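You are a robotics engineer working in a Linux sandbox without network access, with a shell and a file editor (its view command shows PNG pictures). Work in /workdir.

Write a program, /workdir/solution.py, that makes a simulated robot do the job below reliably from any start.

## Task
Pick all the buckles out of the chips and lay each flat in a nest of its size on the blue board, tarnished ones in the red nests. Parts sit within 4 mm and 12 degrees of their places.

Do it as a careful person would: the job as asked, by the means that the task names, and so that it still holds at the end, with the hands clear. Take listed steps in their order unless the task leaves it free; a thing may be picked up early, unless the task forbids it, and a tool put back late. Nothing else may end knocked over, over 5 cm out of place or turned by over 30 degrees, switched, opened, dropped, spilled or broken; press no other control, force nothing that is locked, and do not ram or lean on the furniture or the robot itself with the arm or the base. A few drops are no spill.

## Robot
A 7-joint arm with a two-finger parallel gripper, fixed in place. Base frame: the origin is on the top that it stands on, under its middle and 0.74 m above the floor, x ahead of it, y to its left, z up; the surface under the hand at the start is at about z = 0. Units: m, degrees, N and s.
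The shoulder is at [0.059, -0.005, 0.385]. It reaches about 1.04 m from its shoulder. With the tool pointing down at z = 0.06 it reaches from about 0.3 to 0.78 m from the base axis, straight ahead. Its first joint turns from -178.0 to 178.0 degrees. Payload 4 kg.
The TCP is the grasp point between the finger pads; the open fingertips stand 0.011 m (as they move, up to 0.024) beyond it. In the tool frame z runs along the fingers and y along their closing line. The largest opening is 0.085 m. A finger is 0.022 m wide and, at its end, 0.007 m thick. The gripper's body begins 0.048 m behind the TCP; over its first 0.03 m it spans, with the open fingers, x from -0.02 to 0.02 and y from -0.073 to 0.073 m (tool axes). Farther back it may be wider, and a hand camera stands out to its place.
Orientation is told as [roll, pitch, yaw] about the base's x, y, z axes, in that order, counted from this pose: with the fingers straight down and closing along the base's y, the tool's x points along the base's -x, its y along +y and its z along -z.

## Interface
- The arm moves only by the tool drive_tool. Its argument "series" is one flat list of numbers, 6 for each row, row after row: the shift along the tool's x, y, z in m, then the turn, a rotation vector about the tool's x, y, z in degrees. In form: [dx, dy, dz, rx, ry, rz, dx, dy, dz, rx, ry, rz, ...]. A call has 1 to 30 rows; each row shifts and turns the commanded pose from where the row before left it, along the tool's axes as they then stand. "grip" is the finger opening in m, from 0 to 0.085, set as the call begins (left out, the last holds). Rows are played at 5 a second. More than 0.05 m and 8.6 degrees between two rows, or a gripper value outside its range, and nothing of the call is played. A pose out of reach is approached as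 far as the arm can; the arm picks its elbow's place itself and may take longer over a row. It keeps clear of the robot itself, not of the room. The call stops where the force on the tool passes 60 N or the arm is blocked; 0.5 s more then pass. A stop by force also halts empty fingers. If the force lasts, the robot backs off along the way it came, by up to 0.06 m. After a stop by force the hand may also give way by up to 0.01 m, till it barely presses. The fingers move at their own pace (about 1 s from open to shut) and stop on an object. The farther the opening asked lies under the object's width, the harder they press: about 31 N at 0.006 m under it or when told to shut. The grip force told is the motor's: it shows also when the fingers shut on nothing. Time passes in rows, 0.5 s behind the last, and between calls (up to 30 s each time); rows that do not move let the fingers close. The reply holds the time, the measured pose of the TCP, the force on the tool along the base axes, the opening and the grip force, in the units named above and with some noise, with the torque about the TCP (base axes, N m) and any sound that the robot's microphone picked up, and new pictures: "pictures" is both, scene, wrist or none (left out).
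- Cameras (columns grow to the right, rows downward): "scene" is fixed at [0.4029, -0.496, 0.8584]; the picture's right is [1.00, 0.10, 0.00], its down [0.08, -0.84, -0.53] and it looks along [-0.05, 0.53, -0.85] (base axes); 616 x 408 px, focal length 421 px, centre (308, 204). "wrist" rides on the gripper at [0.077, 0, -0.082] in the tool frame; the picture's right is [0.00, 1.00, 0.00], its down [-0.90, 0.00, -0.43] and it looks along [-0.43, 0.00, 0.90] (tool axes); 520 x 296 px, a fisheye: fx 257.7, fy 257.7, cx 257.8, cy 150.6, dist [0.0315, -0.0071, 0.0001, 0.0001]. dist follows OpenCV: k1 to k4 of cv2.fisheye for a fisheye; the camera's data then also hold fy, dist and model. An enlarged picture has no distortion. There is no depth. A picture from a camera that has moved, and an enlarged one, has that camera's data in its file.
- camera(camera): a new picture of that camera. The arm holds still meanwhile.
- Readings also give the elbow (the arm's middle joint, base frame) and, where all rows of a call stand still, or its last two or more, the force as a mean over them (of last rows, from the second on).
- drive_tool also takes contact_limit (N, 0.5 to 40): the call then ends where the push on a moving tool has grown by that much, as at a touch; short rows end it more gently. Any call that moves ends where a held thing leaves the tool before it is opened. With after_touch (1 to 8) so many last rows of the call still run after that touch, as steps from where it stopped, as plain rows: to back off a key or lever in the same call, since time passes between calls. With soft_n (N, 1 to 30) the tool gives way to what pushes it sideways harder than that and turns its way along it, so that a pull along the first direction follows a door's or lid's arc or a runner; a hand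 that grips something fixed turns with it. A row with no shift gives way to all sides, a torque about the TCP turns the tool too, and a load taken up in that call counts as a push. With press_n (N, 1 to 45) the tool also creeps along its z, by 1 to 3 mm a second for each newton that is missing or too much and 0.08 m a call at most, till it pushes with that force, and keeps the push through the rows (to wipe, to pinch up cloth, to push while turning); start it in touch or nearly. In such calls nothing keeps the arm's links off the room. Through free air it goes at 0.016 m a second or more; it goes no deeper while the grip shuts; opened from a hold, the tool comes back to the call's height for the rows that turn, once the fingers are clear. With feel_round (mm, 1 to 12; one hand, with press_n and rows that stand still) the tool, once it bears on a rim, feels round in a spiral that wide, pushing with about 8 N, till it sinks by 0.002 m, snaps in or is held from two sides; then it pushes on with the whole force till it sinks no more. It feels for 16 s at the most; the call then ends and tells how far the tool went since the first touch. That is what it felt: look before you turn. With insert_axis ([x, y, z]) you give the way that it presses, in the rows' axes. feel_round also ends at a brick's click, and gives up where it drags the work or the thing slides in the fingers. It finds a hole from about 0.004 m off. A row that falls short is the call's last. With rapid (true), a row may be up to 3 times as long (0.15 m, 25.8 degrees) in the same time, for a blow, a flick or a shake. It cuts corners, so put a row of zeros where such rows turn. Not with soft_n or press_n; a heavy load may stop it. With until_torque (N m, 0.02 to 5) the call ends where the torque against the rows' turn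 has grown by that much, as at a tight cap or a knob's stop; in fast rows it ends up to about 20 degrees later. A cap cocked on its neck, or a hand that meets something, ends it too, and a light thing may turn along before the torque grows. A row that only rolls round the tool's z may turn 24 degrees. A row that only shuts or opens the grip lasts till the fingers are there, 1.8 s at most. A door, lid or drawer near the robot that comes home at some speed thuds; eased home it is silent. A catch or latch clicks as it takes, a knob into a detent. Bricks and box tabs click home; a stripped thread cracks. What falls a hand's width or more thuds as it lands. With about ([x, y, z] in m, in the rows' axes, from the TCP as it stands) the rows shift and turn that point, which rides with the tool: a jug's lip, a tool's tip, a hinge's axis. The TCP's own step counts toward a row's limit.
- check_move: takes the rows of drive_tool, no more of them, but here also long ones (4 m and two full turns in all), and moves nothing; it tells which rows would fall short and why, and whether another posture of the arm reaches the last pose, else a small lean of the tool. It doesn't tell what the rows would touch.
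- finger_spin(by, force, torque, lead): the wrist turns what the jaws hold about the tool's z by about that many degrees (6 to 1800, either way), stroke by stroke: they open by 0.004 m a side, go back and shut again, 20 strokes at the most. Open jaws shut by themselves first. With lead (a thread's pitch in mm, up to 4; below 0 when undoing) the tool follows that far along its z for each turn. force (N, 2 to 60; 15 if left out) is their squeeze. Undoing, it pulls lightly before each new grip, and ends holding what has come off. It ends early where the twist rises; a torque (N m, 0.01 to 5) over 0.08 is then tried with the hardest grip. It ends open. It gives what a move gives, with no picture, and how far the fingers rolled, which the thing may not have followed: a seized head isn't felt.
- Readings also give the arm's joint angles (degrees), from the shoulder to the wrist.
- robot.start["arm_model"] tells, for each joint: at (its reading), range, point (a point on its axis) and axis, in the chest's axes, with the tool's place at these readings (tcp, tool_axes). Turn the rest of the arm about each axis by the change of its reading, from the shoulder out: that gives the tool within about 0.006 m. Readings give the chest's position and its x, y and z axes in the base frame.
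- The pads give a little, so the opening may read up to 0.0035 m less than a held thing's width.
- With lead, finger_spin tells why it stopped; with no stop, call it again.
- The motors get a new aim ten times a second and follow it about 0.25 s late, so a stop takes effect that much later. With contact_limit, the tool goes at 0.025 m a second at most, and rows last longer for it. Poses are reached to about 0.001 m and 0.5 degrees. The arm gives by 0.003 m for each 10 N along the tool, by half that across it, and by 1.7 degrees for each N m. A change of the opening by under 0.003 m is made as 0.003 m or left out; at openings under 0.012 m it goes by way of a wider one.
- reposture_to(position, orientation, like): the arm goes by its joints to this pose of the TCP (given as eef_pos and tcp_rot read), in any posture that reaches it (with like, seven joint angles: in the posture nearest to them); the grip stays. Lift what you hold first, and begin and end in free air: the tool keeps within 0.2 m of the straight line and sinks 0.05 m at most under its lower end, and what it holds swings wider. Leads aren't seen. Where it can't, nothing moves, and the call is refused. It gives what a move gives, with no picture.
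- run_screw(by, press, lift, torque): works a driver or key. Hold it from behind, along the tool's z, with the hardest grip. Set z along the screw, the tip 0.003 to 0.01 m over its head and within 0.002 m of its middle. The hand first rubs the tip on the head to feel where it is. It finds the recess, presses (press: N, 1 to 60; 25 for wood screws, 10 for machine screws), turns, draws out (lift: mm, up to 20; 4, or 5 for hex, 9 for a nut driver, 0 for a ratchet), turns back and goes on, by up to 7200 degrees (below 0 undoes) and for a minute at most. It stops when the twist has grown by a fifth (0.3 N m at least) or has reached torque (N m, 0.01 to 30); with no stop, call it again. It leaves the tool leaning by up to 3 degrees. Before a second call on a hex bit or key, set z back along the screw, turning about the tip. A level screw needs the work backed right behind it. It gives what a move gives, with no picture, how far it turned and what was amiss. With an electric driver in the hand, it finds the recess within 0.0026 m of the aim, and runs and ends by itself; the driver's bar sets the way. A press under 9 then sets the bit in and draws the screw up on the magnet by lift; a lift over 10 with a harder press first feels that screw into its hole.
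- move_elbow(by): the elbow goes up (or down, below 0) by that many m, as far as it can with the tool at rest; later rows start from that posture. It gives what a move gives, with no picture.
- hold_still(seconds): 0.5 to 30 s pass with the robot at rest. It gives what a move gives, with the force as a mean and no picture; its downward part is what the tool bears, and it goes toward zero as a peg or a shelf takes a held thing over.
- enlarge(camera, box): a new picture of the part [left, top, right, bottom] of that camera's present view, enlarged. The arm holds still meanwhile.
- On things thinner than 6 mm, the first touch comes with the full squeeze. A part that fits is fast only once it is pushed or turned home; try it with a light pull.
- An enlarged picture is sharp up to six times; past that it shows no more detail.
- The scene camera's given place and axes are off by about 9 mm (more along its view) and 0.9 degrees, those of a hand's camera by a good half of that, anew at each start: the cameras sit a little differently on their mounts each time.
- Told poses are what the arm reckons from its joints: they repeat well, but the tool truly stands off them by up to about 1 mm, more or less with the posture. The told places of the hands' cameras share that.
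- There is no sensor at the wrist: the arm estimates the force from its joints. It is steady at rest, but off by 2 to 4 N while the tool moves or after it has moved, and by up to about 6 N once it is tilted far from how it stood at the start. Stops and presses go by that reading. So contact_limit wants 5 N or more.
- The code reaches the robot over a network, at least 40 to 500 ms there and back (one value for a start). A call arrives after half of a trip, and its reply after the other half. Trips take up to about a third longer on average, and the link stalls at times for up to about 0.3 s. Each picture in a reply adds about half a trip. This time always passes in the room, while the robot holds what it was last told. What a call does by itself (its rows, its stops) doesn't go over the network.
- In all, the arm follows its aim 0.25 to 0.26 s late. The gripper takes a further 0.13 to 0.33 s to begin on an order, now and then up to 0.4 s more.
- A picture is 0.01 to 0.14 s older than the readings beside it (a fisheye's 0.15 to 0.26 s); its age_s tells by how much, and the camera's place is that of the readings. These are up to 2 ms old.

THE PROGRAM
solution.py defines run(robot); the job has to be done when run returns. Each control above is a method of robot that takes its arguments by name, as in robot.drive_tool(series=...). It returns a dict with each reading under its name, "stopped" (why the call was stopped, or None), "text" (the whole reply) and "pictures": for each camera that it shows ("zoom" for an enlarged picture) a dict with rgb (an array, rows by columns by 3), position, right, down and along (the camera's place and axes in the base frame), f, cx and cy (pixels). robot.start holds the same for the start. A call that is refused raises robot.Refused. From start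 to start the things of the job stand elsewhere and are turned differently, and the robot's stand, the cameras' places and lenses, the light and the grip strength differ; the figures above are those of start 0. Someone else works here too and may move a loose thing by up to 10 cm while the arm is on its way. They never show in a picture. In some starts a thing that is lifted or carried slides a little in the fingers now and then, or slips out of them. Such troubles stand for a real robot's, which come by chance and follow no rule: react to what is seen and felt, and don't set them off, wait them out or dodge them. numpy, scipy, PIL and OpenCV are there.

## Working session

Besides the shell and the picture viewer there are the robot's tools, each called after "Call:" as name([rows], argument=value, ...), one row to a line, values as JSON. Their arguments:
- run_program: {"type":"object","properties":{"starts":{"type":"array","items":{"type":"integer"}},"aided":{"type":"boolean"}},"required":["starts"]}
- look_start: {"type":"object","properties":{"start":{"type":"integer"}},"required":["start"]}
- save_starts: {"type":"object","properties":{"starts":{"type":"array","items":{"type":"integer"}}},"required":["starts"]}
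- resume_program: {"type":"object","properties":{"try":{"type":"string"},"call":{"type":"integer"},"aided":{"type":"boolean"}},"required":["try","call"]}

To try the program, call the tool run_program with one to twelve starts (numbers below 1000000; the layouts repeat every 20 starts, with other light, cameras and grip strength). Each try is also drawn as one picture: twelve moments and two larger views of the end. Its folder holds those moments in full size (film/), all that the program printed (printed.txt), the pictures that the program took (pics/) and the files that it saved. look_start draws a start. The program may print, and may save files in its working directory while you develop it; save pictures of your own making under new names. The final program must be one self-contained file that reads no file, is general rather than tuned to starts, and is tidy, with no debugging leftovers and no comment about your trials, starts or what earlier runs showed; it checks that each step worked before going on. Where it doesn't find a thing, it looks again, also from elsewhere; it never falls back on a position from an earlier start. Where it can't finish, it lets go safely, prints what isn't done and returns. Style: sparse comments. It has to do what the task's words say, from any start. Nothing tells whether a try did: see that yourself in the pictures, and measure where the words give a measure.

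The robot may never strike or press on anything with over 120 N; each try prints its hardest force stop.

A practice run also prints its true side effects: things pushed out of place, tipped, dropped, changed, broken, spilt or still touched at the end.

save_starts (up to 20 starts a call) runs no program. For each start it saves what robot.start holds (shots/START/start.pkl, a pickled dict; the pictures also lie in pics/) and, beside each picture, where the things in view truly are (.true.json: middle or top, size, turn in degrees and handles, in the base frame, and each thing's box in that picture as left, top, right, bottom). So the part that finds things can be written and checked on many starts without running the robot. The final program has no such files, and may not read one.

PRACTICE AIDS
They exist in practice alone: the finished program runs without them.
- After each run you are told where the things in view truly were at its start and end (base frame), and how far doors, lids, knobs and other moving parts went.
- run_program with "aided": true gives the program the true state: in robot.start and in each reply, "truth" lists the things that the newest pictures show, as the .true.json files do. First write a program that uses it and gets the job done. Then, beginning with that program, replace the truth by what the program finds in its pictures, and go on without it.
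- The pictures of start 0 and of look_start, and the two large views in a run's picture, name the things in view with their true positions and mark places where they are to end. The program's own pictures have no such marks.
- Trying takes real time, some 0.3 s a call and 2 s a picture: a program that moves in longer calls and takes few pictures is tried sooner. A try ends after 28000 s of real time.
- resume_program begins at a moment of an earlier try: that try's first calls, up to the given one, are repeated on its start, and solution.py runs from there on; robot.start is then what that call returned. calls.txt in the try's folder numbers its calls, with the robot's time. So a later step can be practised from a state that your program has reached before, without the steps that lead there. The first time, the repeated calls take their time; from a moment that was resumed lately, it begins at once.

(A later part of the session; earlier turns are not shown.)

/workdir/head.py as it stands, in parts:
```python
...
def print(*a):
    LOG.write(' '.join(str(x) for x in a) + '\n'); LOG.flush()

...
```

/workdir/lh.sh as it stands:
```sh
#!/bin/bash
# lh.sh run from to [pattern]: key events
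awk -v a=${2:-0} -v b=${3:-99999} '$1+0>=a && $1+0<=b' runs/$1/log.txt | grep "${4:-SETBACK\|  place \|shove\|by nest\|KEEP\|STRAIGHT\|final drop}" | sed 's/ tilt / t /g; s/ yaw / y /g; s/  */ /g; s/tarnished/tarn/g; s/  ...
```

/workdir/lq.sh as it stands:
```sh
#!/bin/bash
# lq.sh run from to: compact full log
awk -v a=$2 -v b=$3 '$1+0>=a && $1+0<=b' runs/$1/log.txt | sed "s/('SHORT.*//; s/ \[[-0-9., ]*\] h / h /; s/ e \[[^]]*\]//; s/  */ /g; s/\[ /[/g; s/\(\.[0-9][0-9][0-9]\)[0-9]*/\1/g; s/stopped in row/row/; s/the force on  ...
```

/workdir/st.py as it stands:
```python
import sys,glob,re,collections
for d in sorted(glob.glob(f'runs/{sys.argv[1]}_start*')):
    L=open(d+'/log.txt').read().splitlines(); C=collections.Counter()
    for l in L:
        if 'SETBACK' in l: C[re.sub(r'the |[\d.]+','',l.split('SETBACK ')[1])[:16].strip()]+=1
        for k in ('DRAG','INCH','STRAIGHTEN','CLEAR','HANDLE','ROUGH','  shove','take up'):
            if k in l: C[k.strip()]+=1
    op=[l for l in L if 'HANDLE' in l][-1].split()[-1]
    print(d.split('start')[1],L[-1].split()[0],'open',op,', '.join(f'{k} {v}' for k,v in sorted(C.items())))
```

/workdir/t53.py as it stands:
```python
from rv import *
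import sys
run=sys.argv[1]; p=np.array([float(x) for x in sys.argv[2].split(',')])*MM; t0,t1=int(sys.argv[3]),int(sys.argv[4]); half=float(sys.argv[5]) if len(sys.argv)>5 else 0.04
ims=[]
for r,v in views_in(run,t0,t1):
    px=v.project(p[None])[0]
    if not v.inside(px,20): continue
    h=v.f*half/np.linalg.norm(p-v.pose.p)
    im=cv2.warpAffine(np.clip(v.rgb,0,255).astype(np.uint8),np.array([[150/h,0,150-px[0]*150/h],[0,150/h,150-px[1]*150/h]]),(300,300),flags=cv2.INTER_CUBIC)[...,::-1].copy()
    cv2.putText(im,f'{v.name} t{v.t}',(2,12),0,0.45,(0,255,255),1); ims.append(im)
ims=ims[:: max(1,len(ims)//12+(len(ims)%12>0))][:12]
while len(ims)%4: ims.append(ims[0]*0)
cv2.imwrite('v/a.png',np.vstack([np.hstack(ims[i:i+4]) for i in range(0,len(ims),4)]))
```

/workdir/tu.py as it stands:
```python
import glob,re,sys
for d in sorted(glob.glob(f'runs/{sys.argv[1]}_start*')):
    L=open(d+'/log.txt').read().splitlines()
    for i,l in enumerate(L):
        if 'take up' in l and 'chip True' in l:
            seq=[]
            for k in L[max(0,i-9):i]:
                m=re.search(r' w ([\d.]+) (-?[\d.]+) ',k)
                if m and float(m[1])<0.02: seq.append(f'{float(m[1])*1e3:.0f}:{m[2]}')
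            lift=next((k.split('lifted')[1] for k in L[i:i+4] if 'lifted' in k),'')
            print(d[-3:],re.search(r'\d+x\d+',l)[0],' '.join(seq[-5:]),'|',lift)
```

Call:
run_program(starts=[220,229,235,222,223,226,236,246,221,228,224,225], aided=true)

```text
start 220: the program ran to its end; ended at 2439 s after 1717 calls; force stops 1, the hardest at 60 N; side effects: none; picture: runs/024_start220/film.png
truly, at the start (base frame, m): small buckle middle [0.479, 0.031, 0.017], turned -170.0 degrees; small buckle middle [0.417, 0.096, 0.017], turned -101.0 degrees; tarnished buckle middle [0.534, -0.007, 0.013], turned -21.0 degrees; tarnished buckle middle [0.347, -0.006, 0.012], turned -168.0 degrees; small buckle middle [0.593, -0.076, 0.017], turned -91.0 degrees; small buckle middle [0.464, -0.12, 0.013], turned 125.0 degrees; small buckle middle [0.492, -0.062, 0.017], turned 69.0 degrees; small buckle middle [0.384, 0.044, 0.016], turned 47.0 degrees; medium buckle middle [0.339, -0.098, 0.022], turned 137.0 degrees; medium buckle middle [0.465, -0.212, 0.022], turned -99.0 degrees; medium buckle middle [0.432, -0.012, 0.022], turned -68.0 degrees; medium buckle middle [0.284, -0.039, 0.022], turned -159.0 degrees; large buckle middle [0.506, -0.175, 0.023], turned 33.0 degrees; large buckle middle [0.393, -0.056, 0.023], turned 34.0 degrees; large buckle middle [0.559, -0.132, 0.023], turned 49.0 degrees; large buckle middle [0.41, -0.16, 0.023], turned 32.0 degrees
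truly, at the end (base frame, m): small buckle middle [0.224, 0.093, 0.02], turned -45.0 degrees; tarnished buckle middle [0.535, -0.006, 0.013], turned -35.0 degrees; tarnished buckle middle [0.35, -0.004, 0.011], turned -162.0 degrees; small buckle middle [0.353, -0.182, 0.014], turned -82.0 degrees; small buckle middle [0.26, 0.045, 0.002], turned 49.0 degrees; small buckle middle [0.316, 0.05, 0.016], turned 119.0 degrees; small buckle middle [0.174, 0.143, 0.02], turned -45.0 degrees; medium buckle middle [0.418, 0.067, 0.017], turned 106.0 degrees; medium buckle middle [0.112, 0.287, 0.021], turned -46.0 degrees; medium buckle middle [0.163, 0.236, 0.021], turned -45.0 degrees; medium buckle middle [0.284, -0.039, 0.022], turned -159.0 degrees; large buckle middle [0.506, -0.175, 0.023], turned 32.0 degrees; large buckle middle [0.393, -0.056, 0.023], turned 34.0 degrees; large buckle middle [0.559, -0.132, 0.023], turned 49.0 degrees; large buckle middle [0.41, -0.16, 0.023], turned 32.0 degrees; leaflet middle [0.417, 0.316, 0.133], turned -43.0 degrees
TIME LIMIT

start 229: the program ran to its end; ended at 3001 s after 1906 calls; force stops 0; side effects: pick small6 is still touched; picture: runs/024_start229/film.png
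truly, at the start (base frame, m): small buckle middle [0.477, 0.04, 0.017], turned -172.0 degrees; small buckle middle [0.415, 0.091, 0.017], turned -99.0 degrees; tarnished buckle middle [0.538, -0.009, 0.015], turned -20.0 degrees; tarnished buckle middle [0.336, 0.009, 0.017], turned -163.0 degrees; small buckle middle [0.593, -0.076, 0.017], turned -91.0 degrees; small buckle middle [0.445, -0.11, 0.017], turned 112.0 degrees; small buckle middle [0.507, -0.067, 0.016], turned 70.0 degrees; small buckle middle [0.37, 0.064, 0.016], turned 44.0 degrees; medium buckle middle [0.339, -0.098, 0.022], turned 137.0 degrees; medium buckle middle [0.468, -0.209, 0.022], turned -101.0 degrees; medium buckle middle [0.432, -0.012, 0.022], turned -68.0 degrees; medium buckle middle [0.284, -0.039, 0.022], turned -159.0 degrees; large buckle middle [0.51, -0.173, 0.023], turned 31.0 degrees; large buckle middle [0.393, -0.056, 0.023], turned 34.0 degrees; large buckle middle [0.559, -0.132, 0.023], turned 49.0 degrees; large buckle middle [0.41, -0.16, 0.023], turned 33.0 degrees
truly, at the end (base frame, m): small buckle middle [0.071, 0.245, 0.02], turned -45.0 degrees; small buckle middle [0.174, 0.143, 0.02], turned -45.0 degrees; tarnished buckle middle [0.538, -0.008, 0.018], turned -26.0 degrees; small buckle middle [0.247, 0.029, 0.002], turned 141.0 degrees; small buckle middle [0.224, 0.092, 0.02], turned -45.0 degrees; small buckle middle [0.079, 0.254, 0.056], turned -45.0 degrees; small buckle middle [0.122, 0.194, 0.02], turned -45.0 degrees; medium buckle middle [0.339, -0.098, 0.022], turned 137.0 degrees; medium buckle middle [0.468, -0.209, 0.022], turned -101.0 degrees; medium buckle middle [0.432, -0.012, 0.022], turned -68.0 degrees; medium buckle middle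 [0.284, -0.039, 0.022], turned -159.0 degrees; large buckle middle [0.51, -0.173, 0.023], turned 31.0 degrees; large buckle middle [0.393, -0.056, 0.023], turned 34.0 degrees; large buckle middle [0.559, -0.132, 0.023], turned 49.0 degrees; large buckle middle [0.41, -0.16, 0.023], turned 33.0 degrees; leaflet middle [0.49, 0.264, 0.133], turned -45.0 degrees
TIME LIMIT

start 235: the program ran to its end; ended at 2746 s after 1810 calls; force stops 0; side effects: none; picture: runs/024_start235/film.png
truly, at the start (base frame, m): small buckle middle [0.412, -0.209, 0.017], turned 145.0 degrees; small buckle middle [0.413, -0.127, 0.017], turned -146.0 degrees; tarnished buckle middle [0.41, -0.298, 0.017], turned -68.0 degrees; tarnished buckle middle [0.294, -0.131, 0.017], turned 168.0 degrees; small buckle middle [0.416, -0.373, 0.017], turned -136.0 degrees; small buckle middle [0.286, -0.292, 0.017], turned 67.0 degrees; small buckle middle [0.343, -0.312, 0.012], turned 31.0 degrees; small buckle middle [0.361, -0.128, 0.017], turned 0.0 degrees; medium buckle middle [0.22, -0.209, 0.022], turned 92.0 degrees; medium buckle middle [0.233, -0.379, 0.022], turned -146.0 degrees; medium buckle middle [0.347, -0.214, 0.022], turned -113.0 degrees; medium buckle middle [0.223, -0.128, 0.022], turned 156.0 degrees; large buckle middle [0.288, -0.383, 0.023], turned -14.0 degrees; large buckle middle [0.288, -0.218, 0.023], turned -11.0 degrees; large buckle middle [0.352, -0.389, 0.023], turned 4.0 degrees; large buckle middle [0.227, -0.303, 0.023], turned -13.0 degrees
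truly, at the end (base frame, m): small buckle middle [0.222, 0.152, 0.02], turned -90.0 degrees; tarnished buckle middle [0.222, 0.007, 0.02], turned -90.0 degrees; tarnished buckle middle [0.222, 0.079, 0.02], turned -90.0 degrees; small buckle middle [0.274, 0.151, 0.02], turned -90.0 degrees; small buckle middle [0.343, -0.305, 0.013], turned -7.0 degrees; small buckle middle [0.086, -0.356, 0.002], turned -120.0 degrees; medium buckle middle [0.22, -0.209, 0.022], turned 92.0 degrees; medium buckle middle [0.332, 0.223, 0.021], turned -90.0 degrees; medium buckle middle [0.048, -0.427, 0.003], turned -105.0 degrees; medium buckle middle [0.223, -0.128, 0.022], turned 156.0 degrees; large buckle middle [0.288, -0.383, 0.023], turned -14.0 degrees; large buckle middle [0.288, -0.218, 0.023], turned -11.0 degrees; large buckle middle [0.352, -0.389, 0.023], turned 4.0 degrees; large buckle middle [0.227, -0.303, 0.023], turned -13.0 degrees
TIME LIMIT

start 222: the program ran to its end; ended at 2946 s after 1709 calls; force stops 0; side effects: pick large15 is still touched; picture: runs/024_start222/film.png
truly, at the start (base frame, m): small buckle middle [0.441, 0.145, 0.017], turned -168.0 degrees; small buckle middle [0.382, 0.202, 0.017], turned -101.0 degrees; tarnished buckle middle [0.5, 0.079, 0.017], turned -23.0 degrees; tarnished buckle middle [0.309, 0.115, 0.013], turned -169.0 degrees; small buckle middle [0.551, 0.034, 0.017], turned -83.0 degrees; small buckle middle [0.409, -0.004, 0.017], turned 112.0 degrees; small buckle middle [0.456, 0.044, 0.017], turned 69.0 degrees; small buckle middle [0.336, 0.163, 0.017], turned 43.0 degrees; medium buckle middle [0.303, 0.008, 0.022], turned 137.0 degrees; medium buckle middle [0.433, -0.103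, 0.022], turned -101.0 degrees; medium buckle middle [0.404, 0.09, 0.022], turned -70.0 degrees; medium buckle middle [0.249, 0.067, 0.022], turned -159.0 degrees; large buckle middle [0.475, -0.067, 0.023], turned 31.0 degrees; large buckle middle [0.358, 0.05, 0.023], turned 34.0 degrees; large buckle middle [0.524, -0.026, 0.023], turned 49.0 degrees; large buckle middle [0.374, -0.054, 0.023], turned 33.0 degrees
truly, at the end (base frame, m): small buckle middle [0.137, 0.249, 0.02], turned -45.0 degrees; tarnished buckle middle [0.152, 0.161, 0.02], turned -45.0 degrees; tarnished buckle middle [0.101, 0.213, 0.02], turned -45.0 degrees; small buckle middle [0.551, 0.035, 0.016], turned -83.0 degrees; small buckle middle [0.036, 0.352, 0.02], turned -45.0 degrees; small buckle middle [0.087, 0.3, 0.02], turned -45.0 degrees; small buckle middle [0.0, 0.315, 0.02], turned -45.0 degrees; medium buckle middle [0.256, 0.196, 0.011], turned -166.0 degrees; medium buckle middle [0.077, 0.393, 0.021], turned -45.0 degrees; medium buckle middle [0.427, -0.154, 0.025], turned 157.0 degrees; medium buckle middle [0.128, 0.342, 0.021], turned -45.0 degrees; large buckle middle [0.475, -0.067, 0.023], turned 31.0 degrees; large buckle middle [0.358, 0.05, 0.023], turned 34.0 degrees; large buckle middle [0.127, 0.442, 0.021], turned -45.0 degrees; large buckle middle [0.177, 0.391, 0.03], turned -45.0 degrees; leaflet middle [0.455, 0.37, 0.133], turned -45.0 degrees
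TIME LIMIT

start 223: the program ran to its end; ended at 2466 s after 1730 calls; force stops 0; side effects: none; picture: runs/024_start223/film.png
truly, at the start (base frame, m): small buckle middle [0.419, 0.37, 0.014], turned -133.0 degrees; small buckle middle [0.327, 0.363, 0.017], turned -56.0 degrees; tarnished buckle middle [0.498, 0.367, 0.017], turned 27.0 degrees; tarnished buckle middle [0.311, 0.234, 0.014], turned -107.0 degrees; small buckle middle [0.568, 0.363, 0.017], turned -49.0 degrees; small buckle middle [0.492, 0.237, 0.017], turned 157.0 degrees; small buckle middle [0.492, 0.308, 0.017], turned 117.0 degrees; small buckle middle [0.332, 0.304, 0.017], turned 81.0 degrees; medium buckle middle [0.409, 0.17, 0.022], turned -178.0 degrees; medium buckle middle [0.579, 0.183, 0.022], turned -56.0 degrees; medium buckle middle [0.414, 0.297, 0.022], turned -23.0 degrees; medium buckle middle [0.329, 0.176, 0.022], turned -109.0 degrees; large buckle middle [0.583, 0.239, 0.023], turned 76.0 degrees; large buckle middle [0.418, 0.239, 0.023], turned 79.0 degrees; large buckle middle [0.589, 0.302, 0.023], turned 94.0 degrees; large buckle middle [0.503, 0.177, 0.023], turned 77.0 degrees
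truly, at the end (base frame, m): small buckle middle [0.193, 0.224, 0.02], turned 0.0 degrees; tarnished buckle middle [0.194, 0.172, 0.02], turned 0.0 degrees; tarnished buckle middle [0.122, 0.172, 0.02], turned 0.0 degrees; small buckle middle [0.122, 0.225, 0.02], turned 0.0 degrees; medium buckle middle [0.121, 0.282, 0.021], turned 0.0 degrees; medium buckle middle [0.193, 0.282, 0.021], turned 0.0 degrees; large buckle middle [0.049, 0.352, 0.021], turned 0.0 degrees; large buckle middle [0.192, 0.352, 0.021], turned 0.0 degrees; large buckle middle [0.122, 0.351, 0.021], turned 0.0 degrees; leaflet middle [0.258, 0.527, 0.133], turned 0.0 degrees

start 226: the program ran to its end; ended at 2663 s after 1874 calls; force stops 0; side effects: spilled 4 ml or g; something was spilt; picture: runs/024_start226/film.png
truly, at the start (base frame, m): small buckle middle [0.409, 0.362, 0.017], turned -125.0 degrees; small buckle middle [0.327, 0.363, 0.017], turned -56.0 degrees; tarnished buckle middle [0.472, 0.36, 0.006], turned 17.0 degrees; tarnished buckle middle [0.321, 0.24, 0.016], turned -121.0 degrees; small buckle middle [0.587, 0.366, 0.013], turned -50.0 degrees; small buckle middle [0.482, 0.239, 0.015], turned 148.0 degrees; small buckle middle [0.506, 0.301, 0.016], turned 101.0 degrees; small buckle middle [0.334, 0.304, 0.017], turned 88.0 degrees; medium buckle middle [0.409, 0.17, 0.022], turned -178.0 degrees; medium buckle middle [0.579, 0.183, 0.022], turned -56.0 degrees; medium buckle middle [0.414, 0.297, 0.022], turned -23.0 degrees; medium buckle middle [0.328, 0.173, 0.022], turned -114.0 degrees; large buckle middle [0.583, 0.239, 0.023], turned 76.0 degrees; large buckle middle [0.418, 0.239, 0.023], turned 79.0 degrees; large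 buckle middle [0.589, 0.302, 0.023], turned 94.0 degrees; large buckle middle [0.503, 0.177, 0.023], turned 77.0 degrees
truly, at the end (base frame, m): small buckle middle [0.048, 0.223, 0.02], turned 0.0 degrees; small buckle middle [-0.023, 0.224, 0.02], turned 0.0 degrees; tarnished buckle middle [0.473, 0.36, 0.006], turned 17.0 degrees; tarnished buckle middle [0.193, 0.172, 0.02], turned -1.0 degrees; small buckle middle [0.048, 0.172, 0.02], turned 0.0 degrees; small buckle middle [0.121, 0.224, 0.02], turned 0.0 degrees; small buckle middle [0.193, 0.224, 0.02], turned 0.0 degrees; medium buckle middle [0.121, 0.283, 0.021], turned 0.0 degrees; medium buckle middle [0.049, 0.282, 0.021], turned 1.0 degrees; medium buckle middle [-0.022, 0.282, 0.021], turned 0.0 degrees; medium buckle middle [0.193, 0.281, 0.021], turned 0.0 degrees; large buckle middle [0.048, 0.351, 0.021], turned 0.0 degrees; large buckle middle [0.193, 0.352, 0.021], turned 0.0 degrees; large buckle middle [-0.023, 0.352, 0.021], turned 0.0 degrees; large buckle middle [0.121, 0.352, 0.021], turned 0.0 degrees; leaflet middle [0.254, 0.522, 0.133], turned 2.0 degrees
TIME LIMIT

start 236: the program ran to its end; ended at 2414 s after 1461 calls; force stops 0; side effects: none; picture: runs/024_start236/film.png
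truly, at the start (base frame, m): small buckle middle [0.409, 0.362, 0.017], turned -125.0 degrees; small buckle middle [0.327, 0.358, 0.017], turned -54.0 degrees; tarnished buckle middle [0.498, 0.36, 0.017], turned 22.0 degrees; tarnished buckle middle [0.315, 0.234, 0.016], turned -99.0 degrees; small buckle middle [0.571, 0.365, 0.017], turned -51.0 degrees; small buckle middle [0.492, 0.237, 0.017], turned 157.0 degrees; small buckle middle [0.517, 0.295, 0.012], turned 124.0 degrees; small buckle middle [0.309, 0.302, 0.015], turned 97.0 degrees; medium buckle middle [0.409, 0.17, 0.022], turned -178.0 degrees; medium buckle middle [0.587, 0.182, 0.022], turned -52.0 degrees; medium buckle middle [0.414, 0.297, 0.022], turned -23.0 degrees; medium buckle middle [0.328, 0.173, 0.022], turned -114.0 degrees; large buckle middle [0.588, 0.238, 0.023], turned 80.0 degrees; large buckle middle [0.418, 0.239, 0.023], turned 79.0 degrees; large buckle middle [0.589, 0.302, 0.023], turned 94.0 degrees; large buckle middle [0.503, 0.177, 0.023], turned 77.0 degrees
truly, at the end (base frame, m): small buckle middle [0.121, 0.223, 0.02], turned 0.0 degrees; small buckle middle [-0.024, 0.223, 0.02], turned 0.0 degrees; tarnished buckle middle [0.192, 0.173, 0.02], turned 0.0 degrees; tarnished buckle middle [0.121, 0.172, 0.02], turned 0.0 degrees; small buckle middle [0.194, 0.224, 0.02], turned 0.0 degrees; small buckle middle [0.048, 0.223, 0.02], turned 0.0 degrees; small buckle middle [0.048, 0.171, 0.02], turned 0.0 degrees; medium buckle middle [0.193, 0.282, 0.021], turned 0.0 degrees; medium buckle middle [0.05, 0.283, 0.021], turned 0.0 degrees; medium buckle middle [0.121, 0.282, 0.021], turned 0.0 degrees; medium buckle middle [-0.024, 0.282, 0.021], turned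 0.0 degrees; large buckle middle [0.05, 0.352, 0.021], turned 0.0 degrees; large buckle middle [0.193, 0.351, 0.021], turned 0.0 degrees; large buckle middle [-0.023, 0.352, 0.021], turned 0.0 degrees; large buckle middle [0.121, 0.352, 0.021], turned 0.0 degrees; leaflet middle [0.26, 0.534, 0.133], turned 0.0 degrees

start 246: the program ran to its end; ended at 2075 s after 1206 calls; force stops 0; side effects: pick small5 is still touched; picture: runs/024_start246/film.png
truly, at the start (base frame, m): small buckle middle [0.409, 0.362, 0.017], turned -125.0 degrees; small buckle middle [0.327, 0.363, 0.017], turned -56.0 degrees; tarnished buckle middle [0.472, 0.36, 0.006], turned 17.0 degrees; tarnished buckle middle [0.321, 0.24, 0.016], turned -121.0 degrees; small buckle middle [0.587, 0.366, 0.013], turned -50.0 degrees; small buckle middle [0.482, 0.239, 0.015], turned 148.0 degrees; small buckle middle [0.506, 0.301, 0.016], turned 101.0 degrees; small buckle middle [0.334, 0.304, 0.017], turned 88.0 degrees; medium buckle middle [0.409, 0.17, 0.022], turned -178.0 degrees; medium buckle middle [0.579, 0.183, 0.022], turned -56.0 degrees; medium buckle middle [0.414, 0.297, 0.022], turned -23.0 degrees; medium buckle middle [0.328, 0.173, 0.022], turned -114.0 degrees; large buckle middle [0.583, 0.239, 0.023], turned 76.0 degrees; large buckle middle [0.418, 0.239, 0.023], turned 79.0 degrees; large buckle middle [0.589, 0.302, 0.023], turned 94.0 degrees; large buckle middle [0.503, 0.177, 0.023], turned 77.0 degrees
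truly, at the end (base frame, m): small buckle middle [0.121, 0.224, 0.02], turned 0.0 degrees; small buckle middle [0.049, 0.223, 0.02], turned 0.0 degrees; tarnished buckle middle [0.472, 0.36, 0.006], turned 17.0 degrees; tarnished buckle middle [0.192, 0.172, 0.02], turned 0.0 degrees; small buckle middle [0.049, 0.187, 0.025], turned -1.0 degrees; small buckle middle [-0.011, 0.287, 0.072], turned 7.0 degrees; small buckle middle [-0.024, 0.224, 0.02], turned 0.0 degrees; small buckle middle [0.193, 0.224, 0.02], turned -1.0 degrees; medium buckle middle [0.121, 0.282, 0.021], turned -1.0 degrees; medium buckle middle [0.049, 0.281, 0.021], turned 0.0 degrees; medium buckle middle [0.193, 0.283, 0.021], turned 0.0 degrees; medium buckle middle [-0.023, 0.282, 0.021], turned 0.0 degrees; large buckle middle [0.049, 0.352, 0.021], turned 0.0 degrees; large buckle middle [0.193, 0.352, 0.021], turned 0.0 degrees; large buckle middle [-0.023, 0.352, 0.021], turned 1.0 degrees; large buckle middle [0.121, 0.352, 0.021], turned 0.0 degrees
TIME LIMIT

start 221: the program ran to its end; ended at 1714 s after 1193 calls; force stops 0; side effects: none; picture: runs/024_start221/film.png
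truly, at the start (base frame, m): small buckle middle [0.549, 0.035, 0.017], turned -170.0 degrees; small buckle middle [0.488, 0.096, 0.017], turned -101.0 degrees; tarnished buckle middle [0.6, -0.012, 0.012], turned -22.0 degrees; tarnished buckle middle [0.388, 0.015, 0.016], turned -160.0 degrees; small buckle middle [0.664, -0.076, 0.017], turned -91.0 degrees; small buckle middle [0.524, -0.102, 0.016], turned 121.0 degrees; small buckle middle [0.587, -0.081, 0.012], turned 81.0 degrees; small buckle middle [0.447, 0.047, 0.016], turned 33.0 degrees; medium buckle middle [0.409, -0.098, 0.022], turned 137.0 degrees; medium buckle middle [0.539, -0.209, 0.022], turned -101.0 degrees; medium buckle middle [0.503, -0.012, 0.022], turned -68.0 degrees; medium buckle middle [0.355, -0.039, 0.022], turned -159.0 degrees; large buckle middle [0.581, -0.173, 0.023], turned 31.0 degrees; large buckle middle [0.464, -0.056, 0.023], turned 34.0 degrees; large buckle middle [0.63, -0.132, 0.023], turned 49.0 degrees; large buckle middle [0.48, -0.16, 0.023], turned 33.0 degrees
truly, at the end (base frame, m): small buckle middle [0.295, 0.093, 0.02], turned -44.0 degrees; small buckle middle [0.142, 0.245, 0.02], turned -45.0 degrees; tarnished buckle middle [0.258, 0.056, 0.02], turned -45.0 degrees; tarnished buckle middle [0.207, 0.107, 0.02], turned -45.0 degrees; small buckle middle [0.243, 0.144, 0.02], turned -45.0 degrees; small buckle middle [0.156, 0.157, 0.02], turned -45.0 degrees; small buckle middle [0.105, 0.208, 0.02], turned -45.0 degrees; small buckle middle [0.193, 0.195, 0.02], turned -45.0 degrees; medium buckle middle [0.285, 0.184, 0.021], turned -45.0 degrees; medium buckle middle [0.183, 0.286, 0.021], turned -45.0 degrees; medium buckle middle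 [0.234, 0.235, 0.021], turned -45.0 degrees; medium buckle middle [0.336, 0.134, 0.021], turned -45.0 degrees; large buckle middle [0.385, 0.183, 0.021], turned -44.0 degrees; large buckle middle [0.334, 0.234, 0.021], turned -45.0 degrees; large buckle middle [0.233, 0.336, 0.021], turned -45.0 degrees; large buckle middle [0.283, 0.286, 0.021], turned -44.0 degrees

start 228: the program ran to its end; ended at 2701 s after 1478 calls; force stops 0; side effects: none; picture: runs/024_start228/film.png
truly, at the start (base frame, m): small buckle middle [0.545, 0.038, 0.017], turned -170.0 degrees; small buckle middle [0.492, 0.085, 0.015], turned -113.0 degrees; tarnished buckle middle [0.611, -0.03, 0.017], turned -17.0 degrees; tarnished buckle middle [0.398, 0.017, 0.016], turned -157.0 degrees; small buckle middle [0.673, -0.087, 0.012], turned -92.0 degrees; small buckle middle [0.515, -0.11, 0.017], turned 112.0 degrees; small buckle middle [0.559, -0.064, 0.017], turned 60.0 degrees; small buckle middle [0.438, 0.044, 0.012], turned 72.0 degrees; medium buckle middle [0.413, -0.103, 0.022], turned 138.0 degrees; medium buckle middle [0.539, -0.209, 0.022], turned -101.0 degrees; medium buckle middle [0.503, -0.012, 0.022], turned -68.0 degrees; medium buckle middle [0.355, -0.039, 0.022], turned -159.0 degrees; large buckle middle [0.581, -0.173, 0.023], turned 31.0 degrees; large buckle middle [0.464, -0.056, 0.023], turned 34.0 degrees; large buckle middle [0.63, -0.132, 0.023], turned 49.0 degrees; large buckle middle [0.48, -0.16, 0.023], turned 33.0 degrees
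truly, at the end (base frame, m): small buckle middle [0.295, 0.093, 0.02], turned -45.0 degrees; small buckle middle [0.243, 0.144, 0.02], turned -45.0 degrees; tarnished buckle middle [0.208, 0.107, 0.02], turned -45.0 degrees; tarnished buckle middle [0.258, 0.056, 0.02], turned -45.0 degrees; small buckle middle [0.105, 0.208, 0.02], turned -45.0 degrees; small buckle middle [0.193, 0.194, 0.02], turned -45.0 degrees; small buckle middle [0.141, 0.245, 0.02], turned -45.0 degrees; small buckle middle [0.155, 0.158, 0.02], turned -45.0 degrees; medium buckle middle [0.234, 0.235, 0.021], turned -45.0 degrees; medium buckle middle [0.184, 0.287, 0.021], turned -45.0 degrees; medium buckle middle [0.285, 0.185, 0.021], turned -45.0 degrees; medium buckle middle [0.336, 0.134, 0.021], turned -45.0 degrees; large buckle middle [0.283, 0.285, 0.021], turned -45.0 degrees; large buckle middle [0.385, 0.183, 0.021], turned -45.0 degrees; large buckle middle [0.233, 0.335, 0.021], turned -45.0 degrees; large buckle middle [0.335, 0.234, 0.021], turned -45.0 degrees

start 224: the program ran to its end; ended at 2440 s after 1603 calls; force stops 0; side effects: pick small5 is still touched; picture: runs/024_start224/film.png
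truly, at the start (base frame, m): small buckle middle [0.476, 0.111, 0.017], turned -168.0 degrees; small buckle middle [0.414, 0.164, 0.017], turned -101.0 degrees; tarnished buckle middle [0.526, 0.057, 0.013], turned -48.0 degrees; tarnished buckle middle [0.332, 0.071, 0.017], turned -161.0 degrees; small buckle middle [0.593, -0.005, 0.017], turned -91.0 degrees; small buckle middle [0.466, -0.052, 0.012], turned 109.0 degrees; small buckle middle [0.498, -0.011, 0.013], turned 62.0 degrees; small buckle middle [0.363, 0.113, 0.012], turned 31.0 degrees; medium buckle middle [0.339, -0.027, 0.022], turned 137.0 degrees; medium buckle middle [0.468, -0.143, 0.022], turned -96.0 degrees; medium buckle middle [0.432, 0.059, 0.022], turned -68.0 degrees; medium buckle middle [0.284, 0.032, 0.022], turned -159.0 degrees; large buckle middle [0.507, -0.103, 0.023], turned 36.0 degrees; large buckle middle [0.393, 0.015, 0.023], turned 34.0 degrees; large buckle middle [0.559, -0.061, 0.023], turned 49.0 degrees; large buckle middle [0.41, -0.089, 0.023], turned 33.0 degrees
truly, at the end (base frame, m): small buckle middle [0.034, 0.28, 0.02], turned -45.0 degrees; small buckle middle [0.122, 0.265, 0.02], turned -45.0 degrees; tarnished buckle middle [0.526, 0.06, 0.012], turned -44.0 degrees; tarnished buckle middle [0.329, 0.069, 0.017], turned -159.0 degrees; small buckle middle [0.071, 0.316, 0.02], turned -45.0 degrees; small buckle middle [0.225, 0.163, 0.032], turned -45.0 degrees; small buckle middle [0.496, -0.014, 0.012], turned 59.0 degrees; small buckle middle [0.173, 0.214, 0.02], turned -45.0 degrees; medium buckle middle [0.214, 0.256, 0.021], turned -45.0 degrees; medium buckle middle [0.112, 0.357, 0.021], turned -46.0 degrees; medium buckle middle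 [0.164, 0.306, 0.021], turned -45.0 degrees; medium buckle middle [0.265, 0.204, 0.021], turned -45.0 degrees; large buckle middle [0.314, 0.254, 0.021], turned -45.0 degrees; large buckle middle [0.263, 0.304, 0.021], turned -45.0 degrees; large buckle middle [0.163, 0.407, 0.021], turned -45.0 degrees; leaflet middle [0.523, 0.289, 0.133], turned -45.0 degrees
TIME LIMIT

start 225: the program ran to its end; ended at 1933 s after 1333 calls; force stops 0; side effects: none; picture: runs/024_start225/film.png
truly, at the start (base frame, m): small buckle middle [0.479, 0.106, 0.017], turned -171.0 degrees; small buckle middle [0.417, 0.167, 0.017], turned -101.0 degrees; tarnished buckle middle [0.551, 0.035, 0.012], turned -14.0 degrees; tarnished buckle middle [0.342, 0.092, 0.013], turned -162.0 degrees; small buckle middle [0.593, -0.005, 0.017], turned -91.0 degrees; small buckle middle [0.451, -0.034, 0.017], turned 117.0 degrees; small buckle middle [0.494, 0.006, 0.017], turned 68.0 degrees; small buckle middle [0.376, 0.127, 0.017], turned 40.0 degrees; medium buckle middle [0.339, -0.027, 0.022], turned 137.0 degrees; medium buckle middle [0.468, -0.138, 0.022], turned -101.0 degrees; medium buckle middle [0.432, 0.059, 0.022], turned -68.0 degrees; medium buckle middle [0.284, 0.032, 0.022], turned -159.0 degrees; large buckle middle [0.51, -0.102, 0.023], turned 31.0 degrees; large buckle middle [0.393, 0.015, 0.023], turned 34.0 degrees; large buckle middle [0.559, -0.061, 0.023], turned 49.0 degrees; large buckle middle [0.41, -0.089, 0.023], turned 33.0 degrees
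truly, at the end (base frame, m): small buckle middle [0.071, 0.316, 0.02], turned -45.0 degrees; small buckle middle [0.122, 0.265, 0.02], turned -45.0 degrees; tarnished buckle middle [0.188, 0.127, 0.02], turned -45.0 degrees; tarnished buckle middle [0.136, 0.177, 0.02], turned -45.0 degrees; small buckle middle [0.173, 0.214, 0.02], turned -45.0 degrees; small buckle middle [0.085, 0.229, 0.02], turned -45.0 degrees; small buckle middle [0.035, 0.28, 0.02], turned -45.0 degrees; small buckle middle [0.224, 0.164, 0.02], turned -45.0 degrees; medium buckle middle [0.265, 0.204, 0.021], turned -45.0 degrees; medium buckle middle [0.112, 0.357, 0.021], turned -46.0 degrees; medium buckle middle [0.163, 0.306, 0.021], turned -45.0 degrees; medium buckle middle [0.215, 0.255, 0.021], turned -45.0 degrees; large buckle middle [0.314, 0.254, 0.021], turned -45.0 degrees; large buckle middle [0.264, 0.305, 0.021], turned -45.0 degrees; large buckle middle [0.162, 0.407, 0.021], turned -45.0 degrees; large buckle middle [0.213, 0.355, 0.021], turned -44.0 degrees
```

```bash
cd /workdir; python3 st.py 024; python3 tu.py 024; for r in runs/024_start*; do grep -h "DRAG" $r/log.txt | sed "s/^/${r#runs/024_start} /; s/  */ /g; s/\. / /g; s/\.\]/]/g; s/_ways//"; done | cut -c1-100 | head -60
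```

```text
220 3000 open 12 CLEAR 2, DRAG 27, HANDLE 83, INCH 3, ROUGH 10, STRAIGHTEN 8, arm fell short 3, buckle has moved 2, buckle has slipp 2, buckle has to be 30, dropped on purpo 5, fingers missed 13, stopped in row : 5
221 2028 open 1 CLEAR 1, HANDLE 44, ROUGH 2, STRAIGHTEN 1, fingers missed 4
222 3000 open 7 DRAG 4, HANDLE 62, INCH 2, STRAIGHTEN 3, buckle has to be 4, dropped on purpo 10, fingers missed 1, stopped in row : 6
223 2714 open 1 CLEAR 1, DRAG 1, HANDLE 66, ROUGH 3, STRAIGHTEN 5, arm fell short 1, buckle has moved 4, buckle has to be 1, fingers missed 4, shove 8, stopped in row : 2
224 3000 open 4 CLEAR 9, DRAG 8, HANDLE 60, INCH 7, STRAIGHTEN 2, arm fell short 1, buckle has slipp 1, buckle has to be 8, fingers missed 1, stopped in row : 7
225 2159 open 1 CLEAR 5, HANDLE 44, STRAIGHTEN 1, shove 2, take up 3
226 3004 open 2 CLEAR 1, DRAG 2, HANDLE 74, ROUGH 17, STRAIGHTEN 2, again stopped in 1, arm fell short 1, buckle has slipp 5, buckle has to be 2, fingers missed 13, shove 10, stopped in row : 4
228 2608 open 1 CLEAR 1, DRAG 1, HANDLE 55, ROUGH 5, STRAIGHTEN 2, buckle has to be 1, fingers missed 6, stopped in row : 5
229 3000 open 12 CLEAR 17, DRAG 23, HANDLE 71, INCH 1, STRAIGHTEN 5, arm fell short 1, buckle has to be 23, dropped on purpo 5, fingers missed 2, stopped in row : 2, take up 12
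235 3000 open 9 DRAG 27, HANDLE 86, ROUGH 2, STRAIGHTEN 3, buckle has to be 27, dropped on purpo 8, fingers missed 2
236 2522 open 1 CLEAR 4, HANDLE 55, ROUGH 2, buckle has to be 1, fingers missed 2, no place to look 1, shove 8, take up 1
246 3000 open 3 DRAG 1, HANDLE 57, ROUGH 8, buckle has to be 9, fingers missed 7, shove 3, stopped in row : 1
225 12x8 17:0.1 13:0.0 8:0.1 5:0.8 |  5.2 0.1
225 13x7 19:0.0 15:0.0 11:0.2 7:0.4 4:0.4 |  3.2 0.0
225 21x7 17:0.0 13:0.1 8:0.1 5:2.1 |  4.8 1.9
229 21x3 18:0.0 14:0.1 10:0.1 6:0.0 10:0.0 |  2.9 0.1
229 19x3 19:0.1 14:0.0 10:0.1 6:0.1 2:0.0 |  1.6 0.0
229 18x2 19:0.0 15:0.0 11:0.0 6:0.0 2:0.1 |  2.1 0.2
229 25x4 18:0.1 14:0.1 10:0.1 6:0.0 3:0.0 |  2.9 0.1
229 11x10 18:0.0 14:0.1 9:0.1 5:0.8 |  4.7 0.1
236 10x10 18:0.1 14:0.1 9:0.5 6:2.6 |  5.7 1.8
220 556 DRAG push [259 45 1] [30 30 0] lean 30.0 turn 45
220 586 DRAG push [284 72 1] [16 16 0] lean 30.0 turn 0
220 616 DRAG push [296 85 -1] [-16 -16 0] lean 0.0 turn 0
220 686 DRAG push [278 72 -3] [16 16 0] lean 30.0 turn 0
220 1020 DRAG drag [131 156 12] [42 42 0] lean 45.0 turn -70
220 1045 DRAG drag [136 159 12] [42 42 0] lean 45.0 turn -65
220 1074 DRAG drag [159 183 13] [35 20 0] lean 30.0 turn 20
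220 1300 DRAG push [278 71 -3] [16 16 0] lean 30.0 turn 0
220 1333 DRAG push [234 21 9] [30 30 0] lean 30.0 turn 0
220 1358 DRAG push [257 41 2] [20 11 0] lean 30.0 turn 45
220 1377 DRAG push [289 77 1] [16 16 0] lean 30.0 turn 0
220 1401 DRAG drag [289 77 2] [-10 -17 0] lean 30.0 turn -160
220 1441 DRAG drag [265 49 2] [42 42 0] lean 30.0 turn 20
220 1508 DRAG push [324 110 1] [-45 -45 0] lean 0.0 turn 90
220 1576 DRAG push [284 70 1] [16 16 0] lean 30.0 turn 45
220 1622 DRAG push [284 70 2] [30 30 0] lean 30.0 turn 45
220 1660 DRAG drag [285 71 2] [14 14 0] lean 30.0 turn 20
220 1732 DRAG push [293 78 -1] [16 16 0] lean 30.0 turn 45
220 1755 DRAG push [294 81 1] [-16 -16 0] lean 0.0 turn 90
220 1911 DRAG push [282 68 -0] [16 16 0] lean 30.0 turn 45
220 1922 DRAG drag [282 68 1] [-14 -14 0] lean 45.0 turn -110
220 1950 DRAG push [253 39 8] [45 45 0] lean 30.0 turn 45
220 2364 DRAG push [240 12 21] [31 55 0] lean 30.0 turn -90
220 2438 DRAG push [290 78 1] [16 16 0] lean 30.0 turn 0
220 2587 DRAG drag [240 12 19] [30 52 0] lean 30.0 turn -110
220 2910 DRAG push [237 21 2] [20 11 0] lean 30.0 turn 45
220 2989 DRAG drag [248 33 2] [14 14 0] lean 45.0 turn 25
222 354 DRAG push [203 128 1] [20 11 0] lean 30.0 turn 45
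222 386 DRAG drag [208 132 2] [42 42 0] lean 30.0 turn 20
222 430 DRAG push [228 153 2] [20 11 0] lean 30.0 turn 45
222 2452 DRAG drag [205 138 7] [42 42 0] lean 30.0 turn -20
223 2453 DRAG drag [288 182 21] [58 16 0] lean 30.0 turn 70
224 1573 DRAG drag [130 10 4] [60 0 0] lean 45.0 turn 20
224 1616 DRAG drag [130 10 4] [ 52 -30 0] lean 45.0 turn -20
224 1657 DRAG drag [131 9 4] [ 58 -16 0] lean 62.0 turn -25
224 1886 DRAG drag [131 5 4] [ 58 -16 0] lean 62.0 turn -25
224 1953 DRAG drag [125 2 0] [ 58 -16 0] lean 62.0 turn -25
224 2012 DRAG drag [133 -11 4] [ 58 -16 0] lean 62.0 turn -25
224 2063 DRAG drag [127 2 0] [ 58 -16 0] lean 62.0 turn -25
224 2110 DRAG drag [136 0 -1] [60 0 0] lean 45.0 turn 20
226 2159 DRAG push [587 362 12] [-45 -45 0] lean 0.0 turn 90
226 2250 DRAG push [588 362 11] [-45 -45 0] lean 0.0 turn 90
228 2232 DRAG drag [353 5 14] [ 28 -28 0] lean 30.0 turn 70
229 896 DRAG drag [196 -19 2] [42 42 0] lean 30.0 turn 20
229 1089 DRAG drag [202 -13 1] [42 42 0] lean 30.0 turn 20
229 1129 DRAG drag [204 -12 1] [42 42 0] lean 30.0 turn 20
229 1171 DRAG drag [209 -6 0] [42 42 0] lean 45.0 turn 25
229 1367 DRAG drag [218 1 2] [42 42 0] lean 30.0 turn 20
229 1415 DRAG drag [223 9 1] [28 28 0] lean 45.0 turn 25
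229 1435 DRAG drag [228 13 1] [28 28 0] lean 45.0 turn 25
229 1499 DRAG drag [235 21 2] [42 42 0] lean 30.0 turn 20
229 1543 DRAG drag [242 29 1] [28 28 0] lean 45.0 turn 25
229 1563 DRAG drag [246 34 -1] [42 42 0] lean 30.0 turn 20
229 1612 DRAG drag [255 41 1] [14 14 0] lean 45.0 turn 25
229 1631 DRAG drag [259 45 1] [14 14 0] lean 45.0 turn 25
229 1684 DRAG push [261 47 1] [20 11 0] lean 30.0 turn 45
229 1705 DRAG drag [261 47 1] [42 42 0] lean 30.0 turn 20
229 1749 DRAG drag [271 57 1] [42 42 0] lean 30.0 turn 20
229 1799 DRAG drag [278 64 1] [-14 -14 0] lean 45.0 turn -110
229 1818 DRAG push [269 53 1] [20 11 0] lean 30.0 turn 45
```

```bash
cd /workdir && W=118 ./lh.sh 024_start226 0 3100 'SETBACK\|  grip <grip ROUGH\|SOUND\|STRAYS\|DRAG' | sed 's/the commanded.*//; s/ for None//' | head -70; python3 -c "
import cv2,glob,numpy as np
fs=sorted(glob.glob('runs/024_start226/film/*.png')); print([f[-9:] for f in fs])
cv2.imwrite('v/a.png',np.hstack([cv2.imread(fs[0]),cv2.imread(fs[-1])]))"
```

```text
1537 SETBACK the fingers missed
1664 SETBACK the arm fell short
1728 SETBACK the fingers missed
1758 SETBACK the fingers missed
2001 grip <grip ROUGH h 300 lean 0 along -3.3 sink 6.7 bite 2.4 span 4.5>
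2008 SETBACK the fingers missed
2122 grip <grip ROUGH h 300 lean 25 along 0.0 sink 6.8 bite 1.5 span 1.7>
2135 SETBACK the fingers missed
2145 grip <grip ROUGH h 270 lean 0 along -6.6 sink 7.7 bite 2.6 span 15.7>
2152 SETBACK the fingers missed
2159 DRAG push_ways [587 362 12] [-45 -45 0] lean 0.0 turn 90
2178 SETBACK the buckle has to be shifted first
2196 SETBACK the fingers missed
2206 grip <grip ROUGH h 270 lean 0 along -3.3 sink 7.6 bite 2.7 span 19.0>
2211 SETBACK the fingers missed
2219 grip <grip ROUGH h 270 lean 0 along -13.2 sink 7.4 bite 2.5 span 9.0>
2225 SETBACK the fingers missed
2241 SETBACK the fingers missed
2250 DRAG push_ways [588 362 11] [-45 -45 0] lean 0.0 turn 90
2272 SETBACK the buckle has to be shifted first
2293 SETBACK the fingers missed
2302 grip <grip ROUGH h 210 lean 0 along 6.6 sink 7.3 bite 3.6 span 6.7>
2316 SETBACK row 4: the held thing left the tool; 
2334 grip <grip ROUGH h 315 lean 0 along -6.6 sink 2.7 bite 2.9 span 6.7>
2346 SETBACK the buckle has slipped out
2367 grip <grip ROUGH h 135 lean 0 along 9.9 sink 2.6 bite 1.9 span 2.8>
2381 SETBACK the buckle has slipped out
2401 grip <grip ROUGH h 225 lean 0 along 9.9 sink 2.5 bite 2.5 span 3.4>
2416 SETBACK row 4: the held thing left the tool; 
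2433 grip <grip ROUGH h 135 lean 0 along 9.9 sink 2.7 bite 2.4 span 3.4>
2444 SETBACK the buckle has slipped out
2470 grip <grip ROUGH h 45 lean 0 along -6.6 sink 1.4 bite 2.0 span 4.5>
2482 SETBACK row 4: the held thing left the tool; 
2486 SETBACK again row 2: the held thing left the tool; 
2501 grip <grip ROUGH h 315 lean 0 along -9.9 sink 2.8 bite 2.4 span 3.4>
2518 SETBACK the buckle has slipped out
2537 grip <grip ROUGH h 45 lean 0 along 3.3 sink 2.3 bite 2.4 span 6.7>
2546 SETBACK the fingers missed
2563 grip <grip ROUGH h 15 lean 0 along 9.9 sink 2.7 bite 2.2 span 3.4>
2576 SETBACK the fingers missed
2587 grip <grip ROUGH h 315 lean 0 along -9.9 sink 2.5 bite 2.4 span 3.4>
2596 SETBACK the buckle has slipped out
2613 grip <grip ROUGH h 210 lean 0 along 9.9 sink 2.6 bite 2.1 span 2.2>
2626 SETBACK row 4: the held thing left the tool; 
2644 grip <grip ROUGH h 45 lean 0 along 0.0 sink 3.3 bite 4.0 span 7.8>
2934 STRAYS [<stray [-73 129 4] 24x7 chip True>]
['00_0s.png', '1_73s.png', '_120s.png', '_238s.png', '_450s.png', '_692s.png', '_856s.png', '1175s.png', '1604s.png', '2077s.png', '2302s.png', '2663s.png']
```

View /workdir/v/a.png

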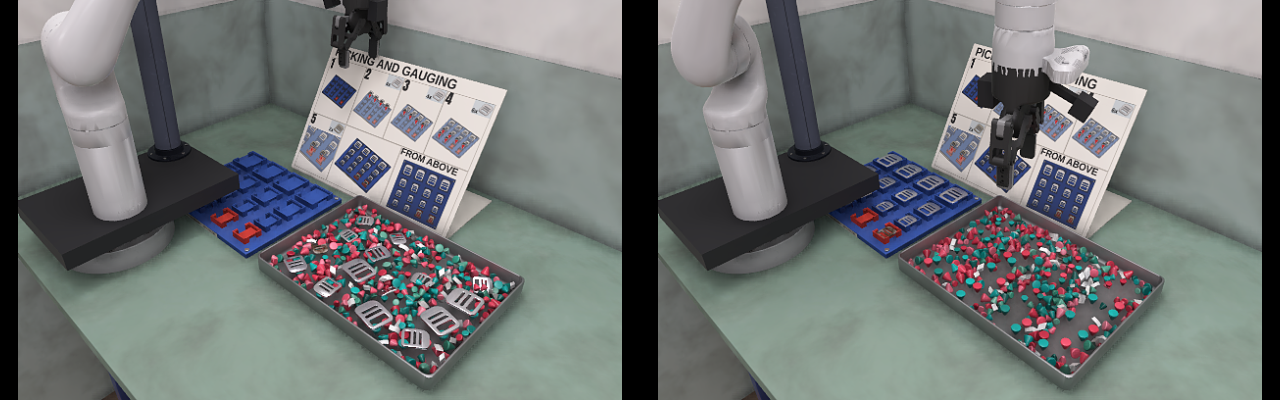

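```bash
cd /workdir && W=150 ./lq.sh 024_start226 2306 2420 | grep -v "option\|elbow\|board off" | awk '!/ at / || / w 0.0[0-4]/' | sed 's/ h [0-9-]* F/ F/' | cut -c1-130 | head -75
```

```text
2306 at [0.582 0.362 0.046] F [-0.6, -2.0, 2.6] w 0.043 0.1 
2307 at [0.583 0.362 0.046] F [-1.1, -0.5, 1.4] w 0.043 0.1 
2307 at [0.581 0.363 0.045] F [0.3, -0.7, 0.6] w 0.043 0.0 
2309 at [0.583 0.363 0.028] F [-0.1, -1.1, 5.0] w 0.043 0.5 
2311 at [0.582 0.361 0.027] F [-0.3, -2.0, 3.2] w 0.038 0.9 
2312 at [0.582 0.361 0.027] F [0.3, -2.3, 3.4] w 0.037 9.9 
2312 closed 37.2 of 37.1 high 1.0 9.9
2314 at [0.581 0.361 0.032] F [6.5, 0.0, -17.2] w 0.037 9.9 the arm fell short 
2314 soft lift [-1.2 -1.4 -13.9] None
2316 at [0.584 0.365 0.074] F [1.9, -0.8, 1.4] w 0.033 0.1 row 4: the held thing left the tool; the commanded pose is now the meas
2316 SETBACK row 4: the held thing left the tool; the commanded pose is now the measured one
2317 at [0.582 0.362 0.061] F [1.2, 0.1, -0.8] w 0.033 0.2 
2323 HANDLE <small [592.8 358.3 11.8] yaw -62.4 tilt 10.7 s 0.42 c 0.00 b 0.02> open 2
2329 seen <small [592.5 358.4 6.2] yaw -62.9 tilt 1.8 s 0.62 c 0.00 b 0.02> 0.62 | true smal [593. 358. 6.] yaw -63.0 tilt 0
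2334 grip <grip ROUGH h 315 lean 0 along -6.6 sink 2.7 bite 2.9 span 6.7> for None
2336 again <small [592.6 358.3 6.3] yaw -62.4 tilt 0.9 s 0.68 c 0.03 b 0.01>
2337 at [0.594 0.363 0.061] F [-0.3, 0.2, 1.5] w 0.043 0.1 
2339 at [0.593 0.365 0.046] F [0.1, 0.4, 1.3] w 0.043 0.2 
2339 at [0.593 0.365 0.047] F [0.1, -1.4, -0.2] w 0.043 0.1 
2340 at [0.593 0.363 0.046 ] F [-1.4, -0.5, 0.0] w 0.043 0.1 
2342 at [0.594 0.365 0.028] F [1.4, -1.5, 4.5] w 0.043 0.2 
2343 at [0.593 0.366 0.029 ] F [-3.5, -0.5, 6.4] w 0.038 2.1 
2344 at [0.591 0.366 0.029 ] F [-3.8, -0.3, 5.5] w 0.035 4.1 
2344 closed 35.2 of 37.6 high 2.4 4.1
2345 at [0.591 0.366 0.030] F [-0.5, -1.2, 2.1] w 0.034 0.4 row 4: the held thing left the tool; the commanded pose is now the mea
2345 soft lift [-2.9 1.3 -16.1] row 4: the held thing left the tool; the commanded pose is now the measured one
2346 at [0.594 0.364 0.061] F [0.6, 1.0, -0.7] w 0.034 0.1 the buckle has slipped out 
2346 SETBACK the buckle has slipped out
2347 at [0.594 0.364 0.061] F [0.4, -0.2, 0.9] w 0.034 0.0 
2355 HANDLE <small [591. 359.7 9.6] yaw -64.2 tilt 11.4 s 0.65 c 0.02 b 0.02> open 2
2361 seen <small [591.1 359.1 5.7] yaw -64.3 tilt 4.1 s 0.66 c 0.02 b 0.01> 0.66 | true smal [592. 360. 6.] yaw -64.0 tilt 0
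2367 grip <grip ROUGH h 135 lean 0 along 9.9 sink 2.6 bite 1.9 span 2.8> for None
2370 again <small [591.2 359.7 5.7] yaw -64.1 tilt 0.5 s 0.69 c 0.02 b -0.01>
2371 at [0.593 0.369 0.062] F [-0.8, 1.4, 0.4] w 0.044 0.1 
2371 at [0.593 0.369 0.046] F [-0.6, -1.2, 0.6] w 0.044 0.1 
2372 at [0.594 0.368 0.045] F [0.6, -2.3, 0.6] w 0.044 0.1 
2373 at [0.593 0.369 0.046] F [-0.5, -2.0, 0.0] w 0.044 0.0 
2375 at [0.594 0.370 0.027] F [-1.3, -0.9, 3.5] w 0.044 0.2 
2376 at [0.594 0.370 0.028] F [-2.6, -1.1, 3.3] w 0.041 0.2 
2377 at [0.594 0.37 0.028] F [-0.8, -0.9, 5.0] w 0.038 0.7 
2378 at [0.593 0.370 0.028] F [-3.8, 0.2, 5.8] w 0.036 5.3 
2378 closed 36.0 of 37.6 high 2.5 5.3
2380 at [0.592 0.37 0.031] F [-2.2, -1.2, 3.0] w 0.034 0.7 row 4: the held thing left the tool; the commanded pose is now the meas
2380 soft lift [-1. 0.7 -14.9] row 4: the held thing left the tool; the commanded pose is now the measured one
2381 at [0.593 0.369 0.060] F [0.3, 1.8, 0.0] w 0.034 0.0 the buckle has slipped out 
2381 SETBACK the buckle has slipped out
2382 at [0.593 0.368 0.061] F [-0.6, -1.4, -0.9] w 0.034 0.0 
2388 HANDLE <small [588.7 357.8 12.2] yaw -64.9 tilt 17.6 s 0.31 c 0.01 b 0.01> open 2
2393 seen <small [589.1 359.2 6.4] yaw -65.4 tilt 2.8 s 0.45 c 0.01 b 0.01> 0.45 | true smal [590. 359. 6.] yaw -65.0 tilt 0
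2397 seen <small [589.1 359.2 6. ] yaw -65.2 tilt 0.4 s 0.47 c 0.01 b 0.00> 0.47 | true smal [590. 359. 6.] yaw -65.0 tilt 0
2401 grip <grip ROUGH h 225 lean 0 along 9.9 sink 2.5 bite 2.5 span 3.4> for None
2403 again <small [588.8 359.2 5.7] yaw -65.1 tilt 0.2 s 0.75 c 0.05 b -0.01>
2404 at [0.579 0.361 0.061] F [-1.4, 0.4, 3.7] w 0.044 0.2 
2405 at [0.579 0.361 0.046] F [0.1, -0.3, 1.9] w 0.044 0.0 
2406 at [0.579 0.362 0.046] F [0.7, -0.9, 0.8] w 0.044 0.0 
2406 at [0.579 0.363 0.047 ] F [-0.5, -0.7, -0.3] w 0.044 0.1 
2408 at [0.579 0.361 0.026] F [-0.9, -0.3, 1.8] w 0.044 0.6 
2410 at [0.579 0.361 0.026] F [-0.7, -0.6, 1.7] w 0.041 0.2 
2411 at [0.579 0.361 0.026] F [-0.5, -1.0, 1.0] w 0.038 0.4 
2412 at [0.58 0.361 0.026] F [-0.4, -1.4, 2.2] w 0.037 9.7 
2412 closed 37.6 of 37.6 high -0.1 9.7
2414 at [0.578 0.362 0.032] F [8.6, 4.8, -20.4] w 0.037 10.2 the arm fell short 
2414 soft lift [-1.3 0.6 -13.9] None
2416 at [0.580 0.360 0.073] F [0.8, 1.0, -0.5] w 0.034 0.1 row 4: the held thing left the tool; the commanded pose is now the meas
2416 SETBACK row 4: the held thing left the tool; the commanded pose is now the measured one
2417 at [0.579 0.361 0.062 ] F [-0.3, 0.0, -1.5] w 0.034 0.1 
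```

```bash
cd /workdir && python3 t53.py 024_start226 588,362,10 1950 2700 0.04 2>&1 | tail -2
```

```text
(no output)
```

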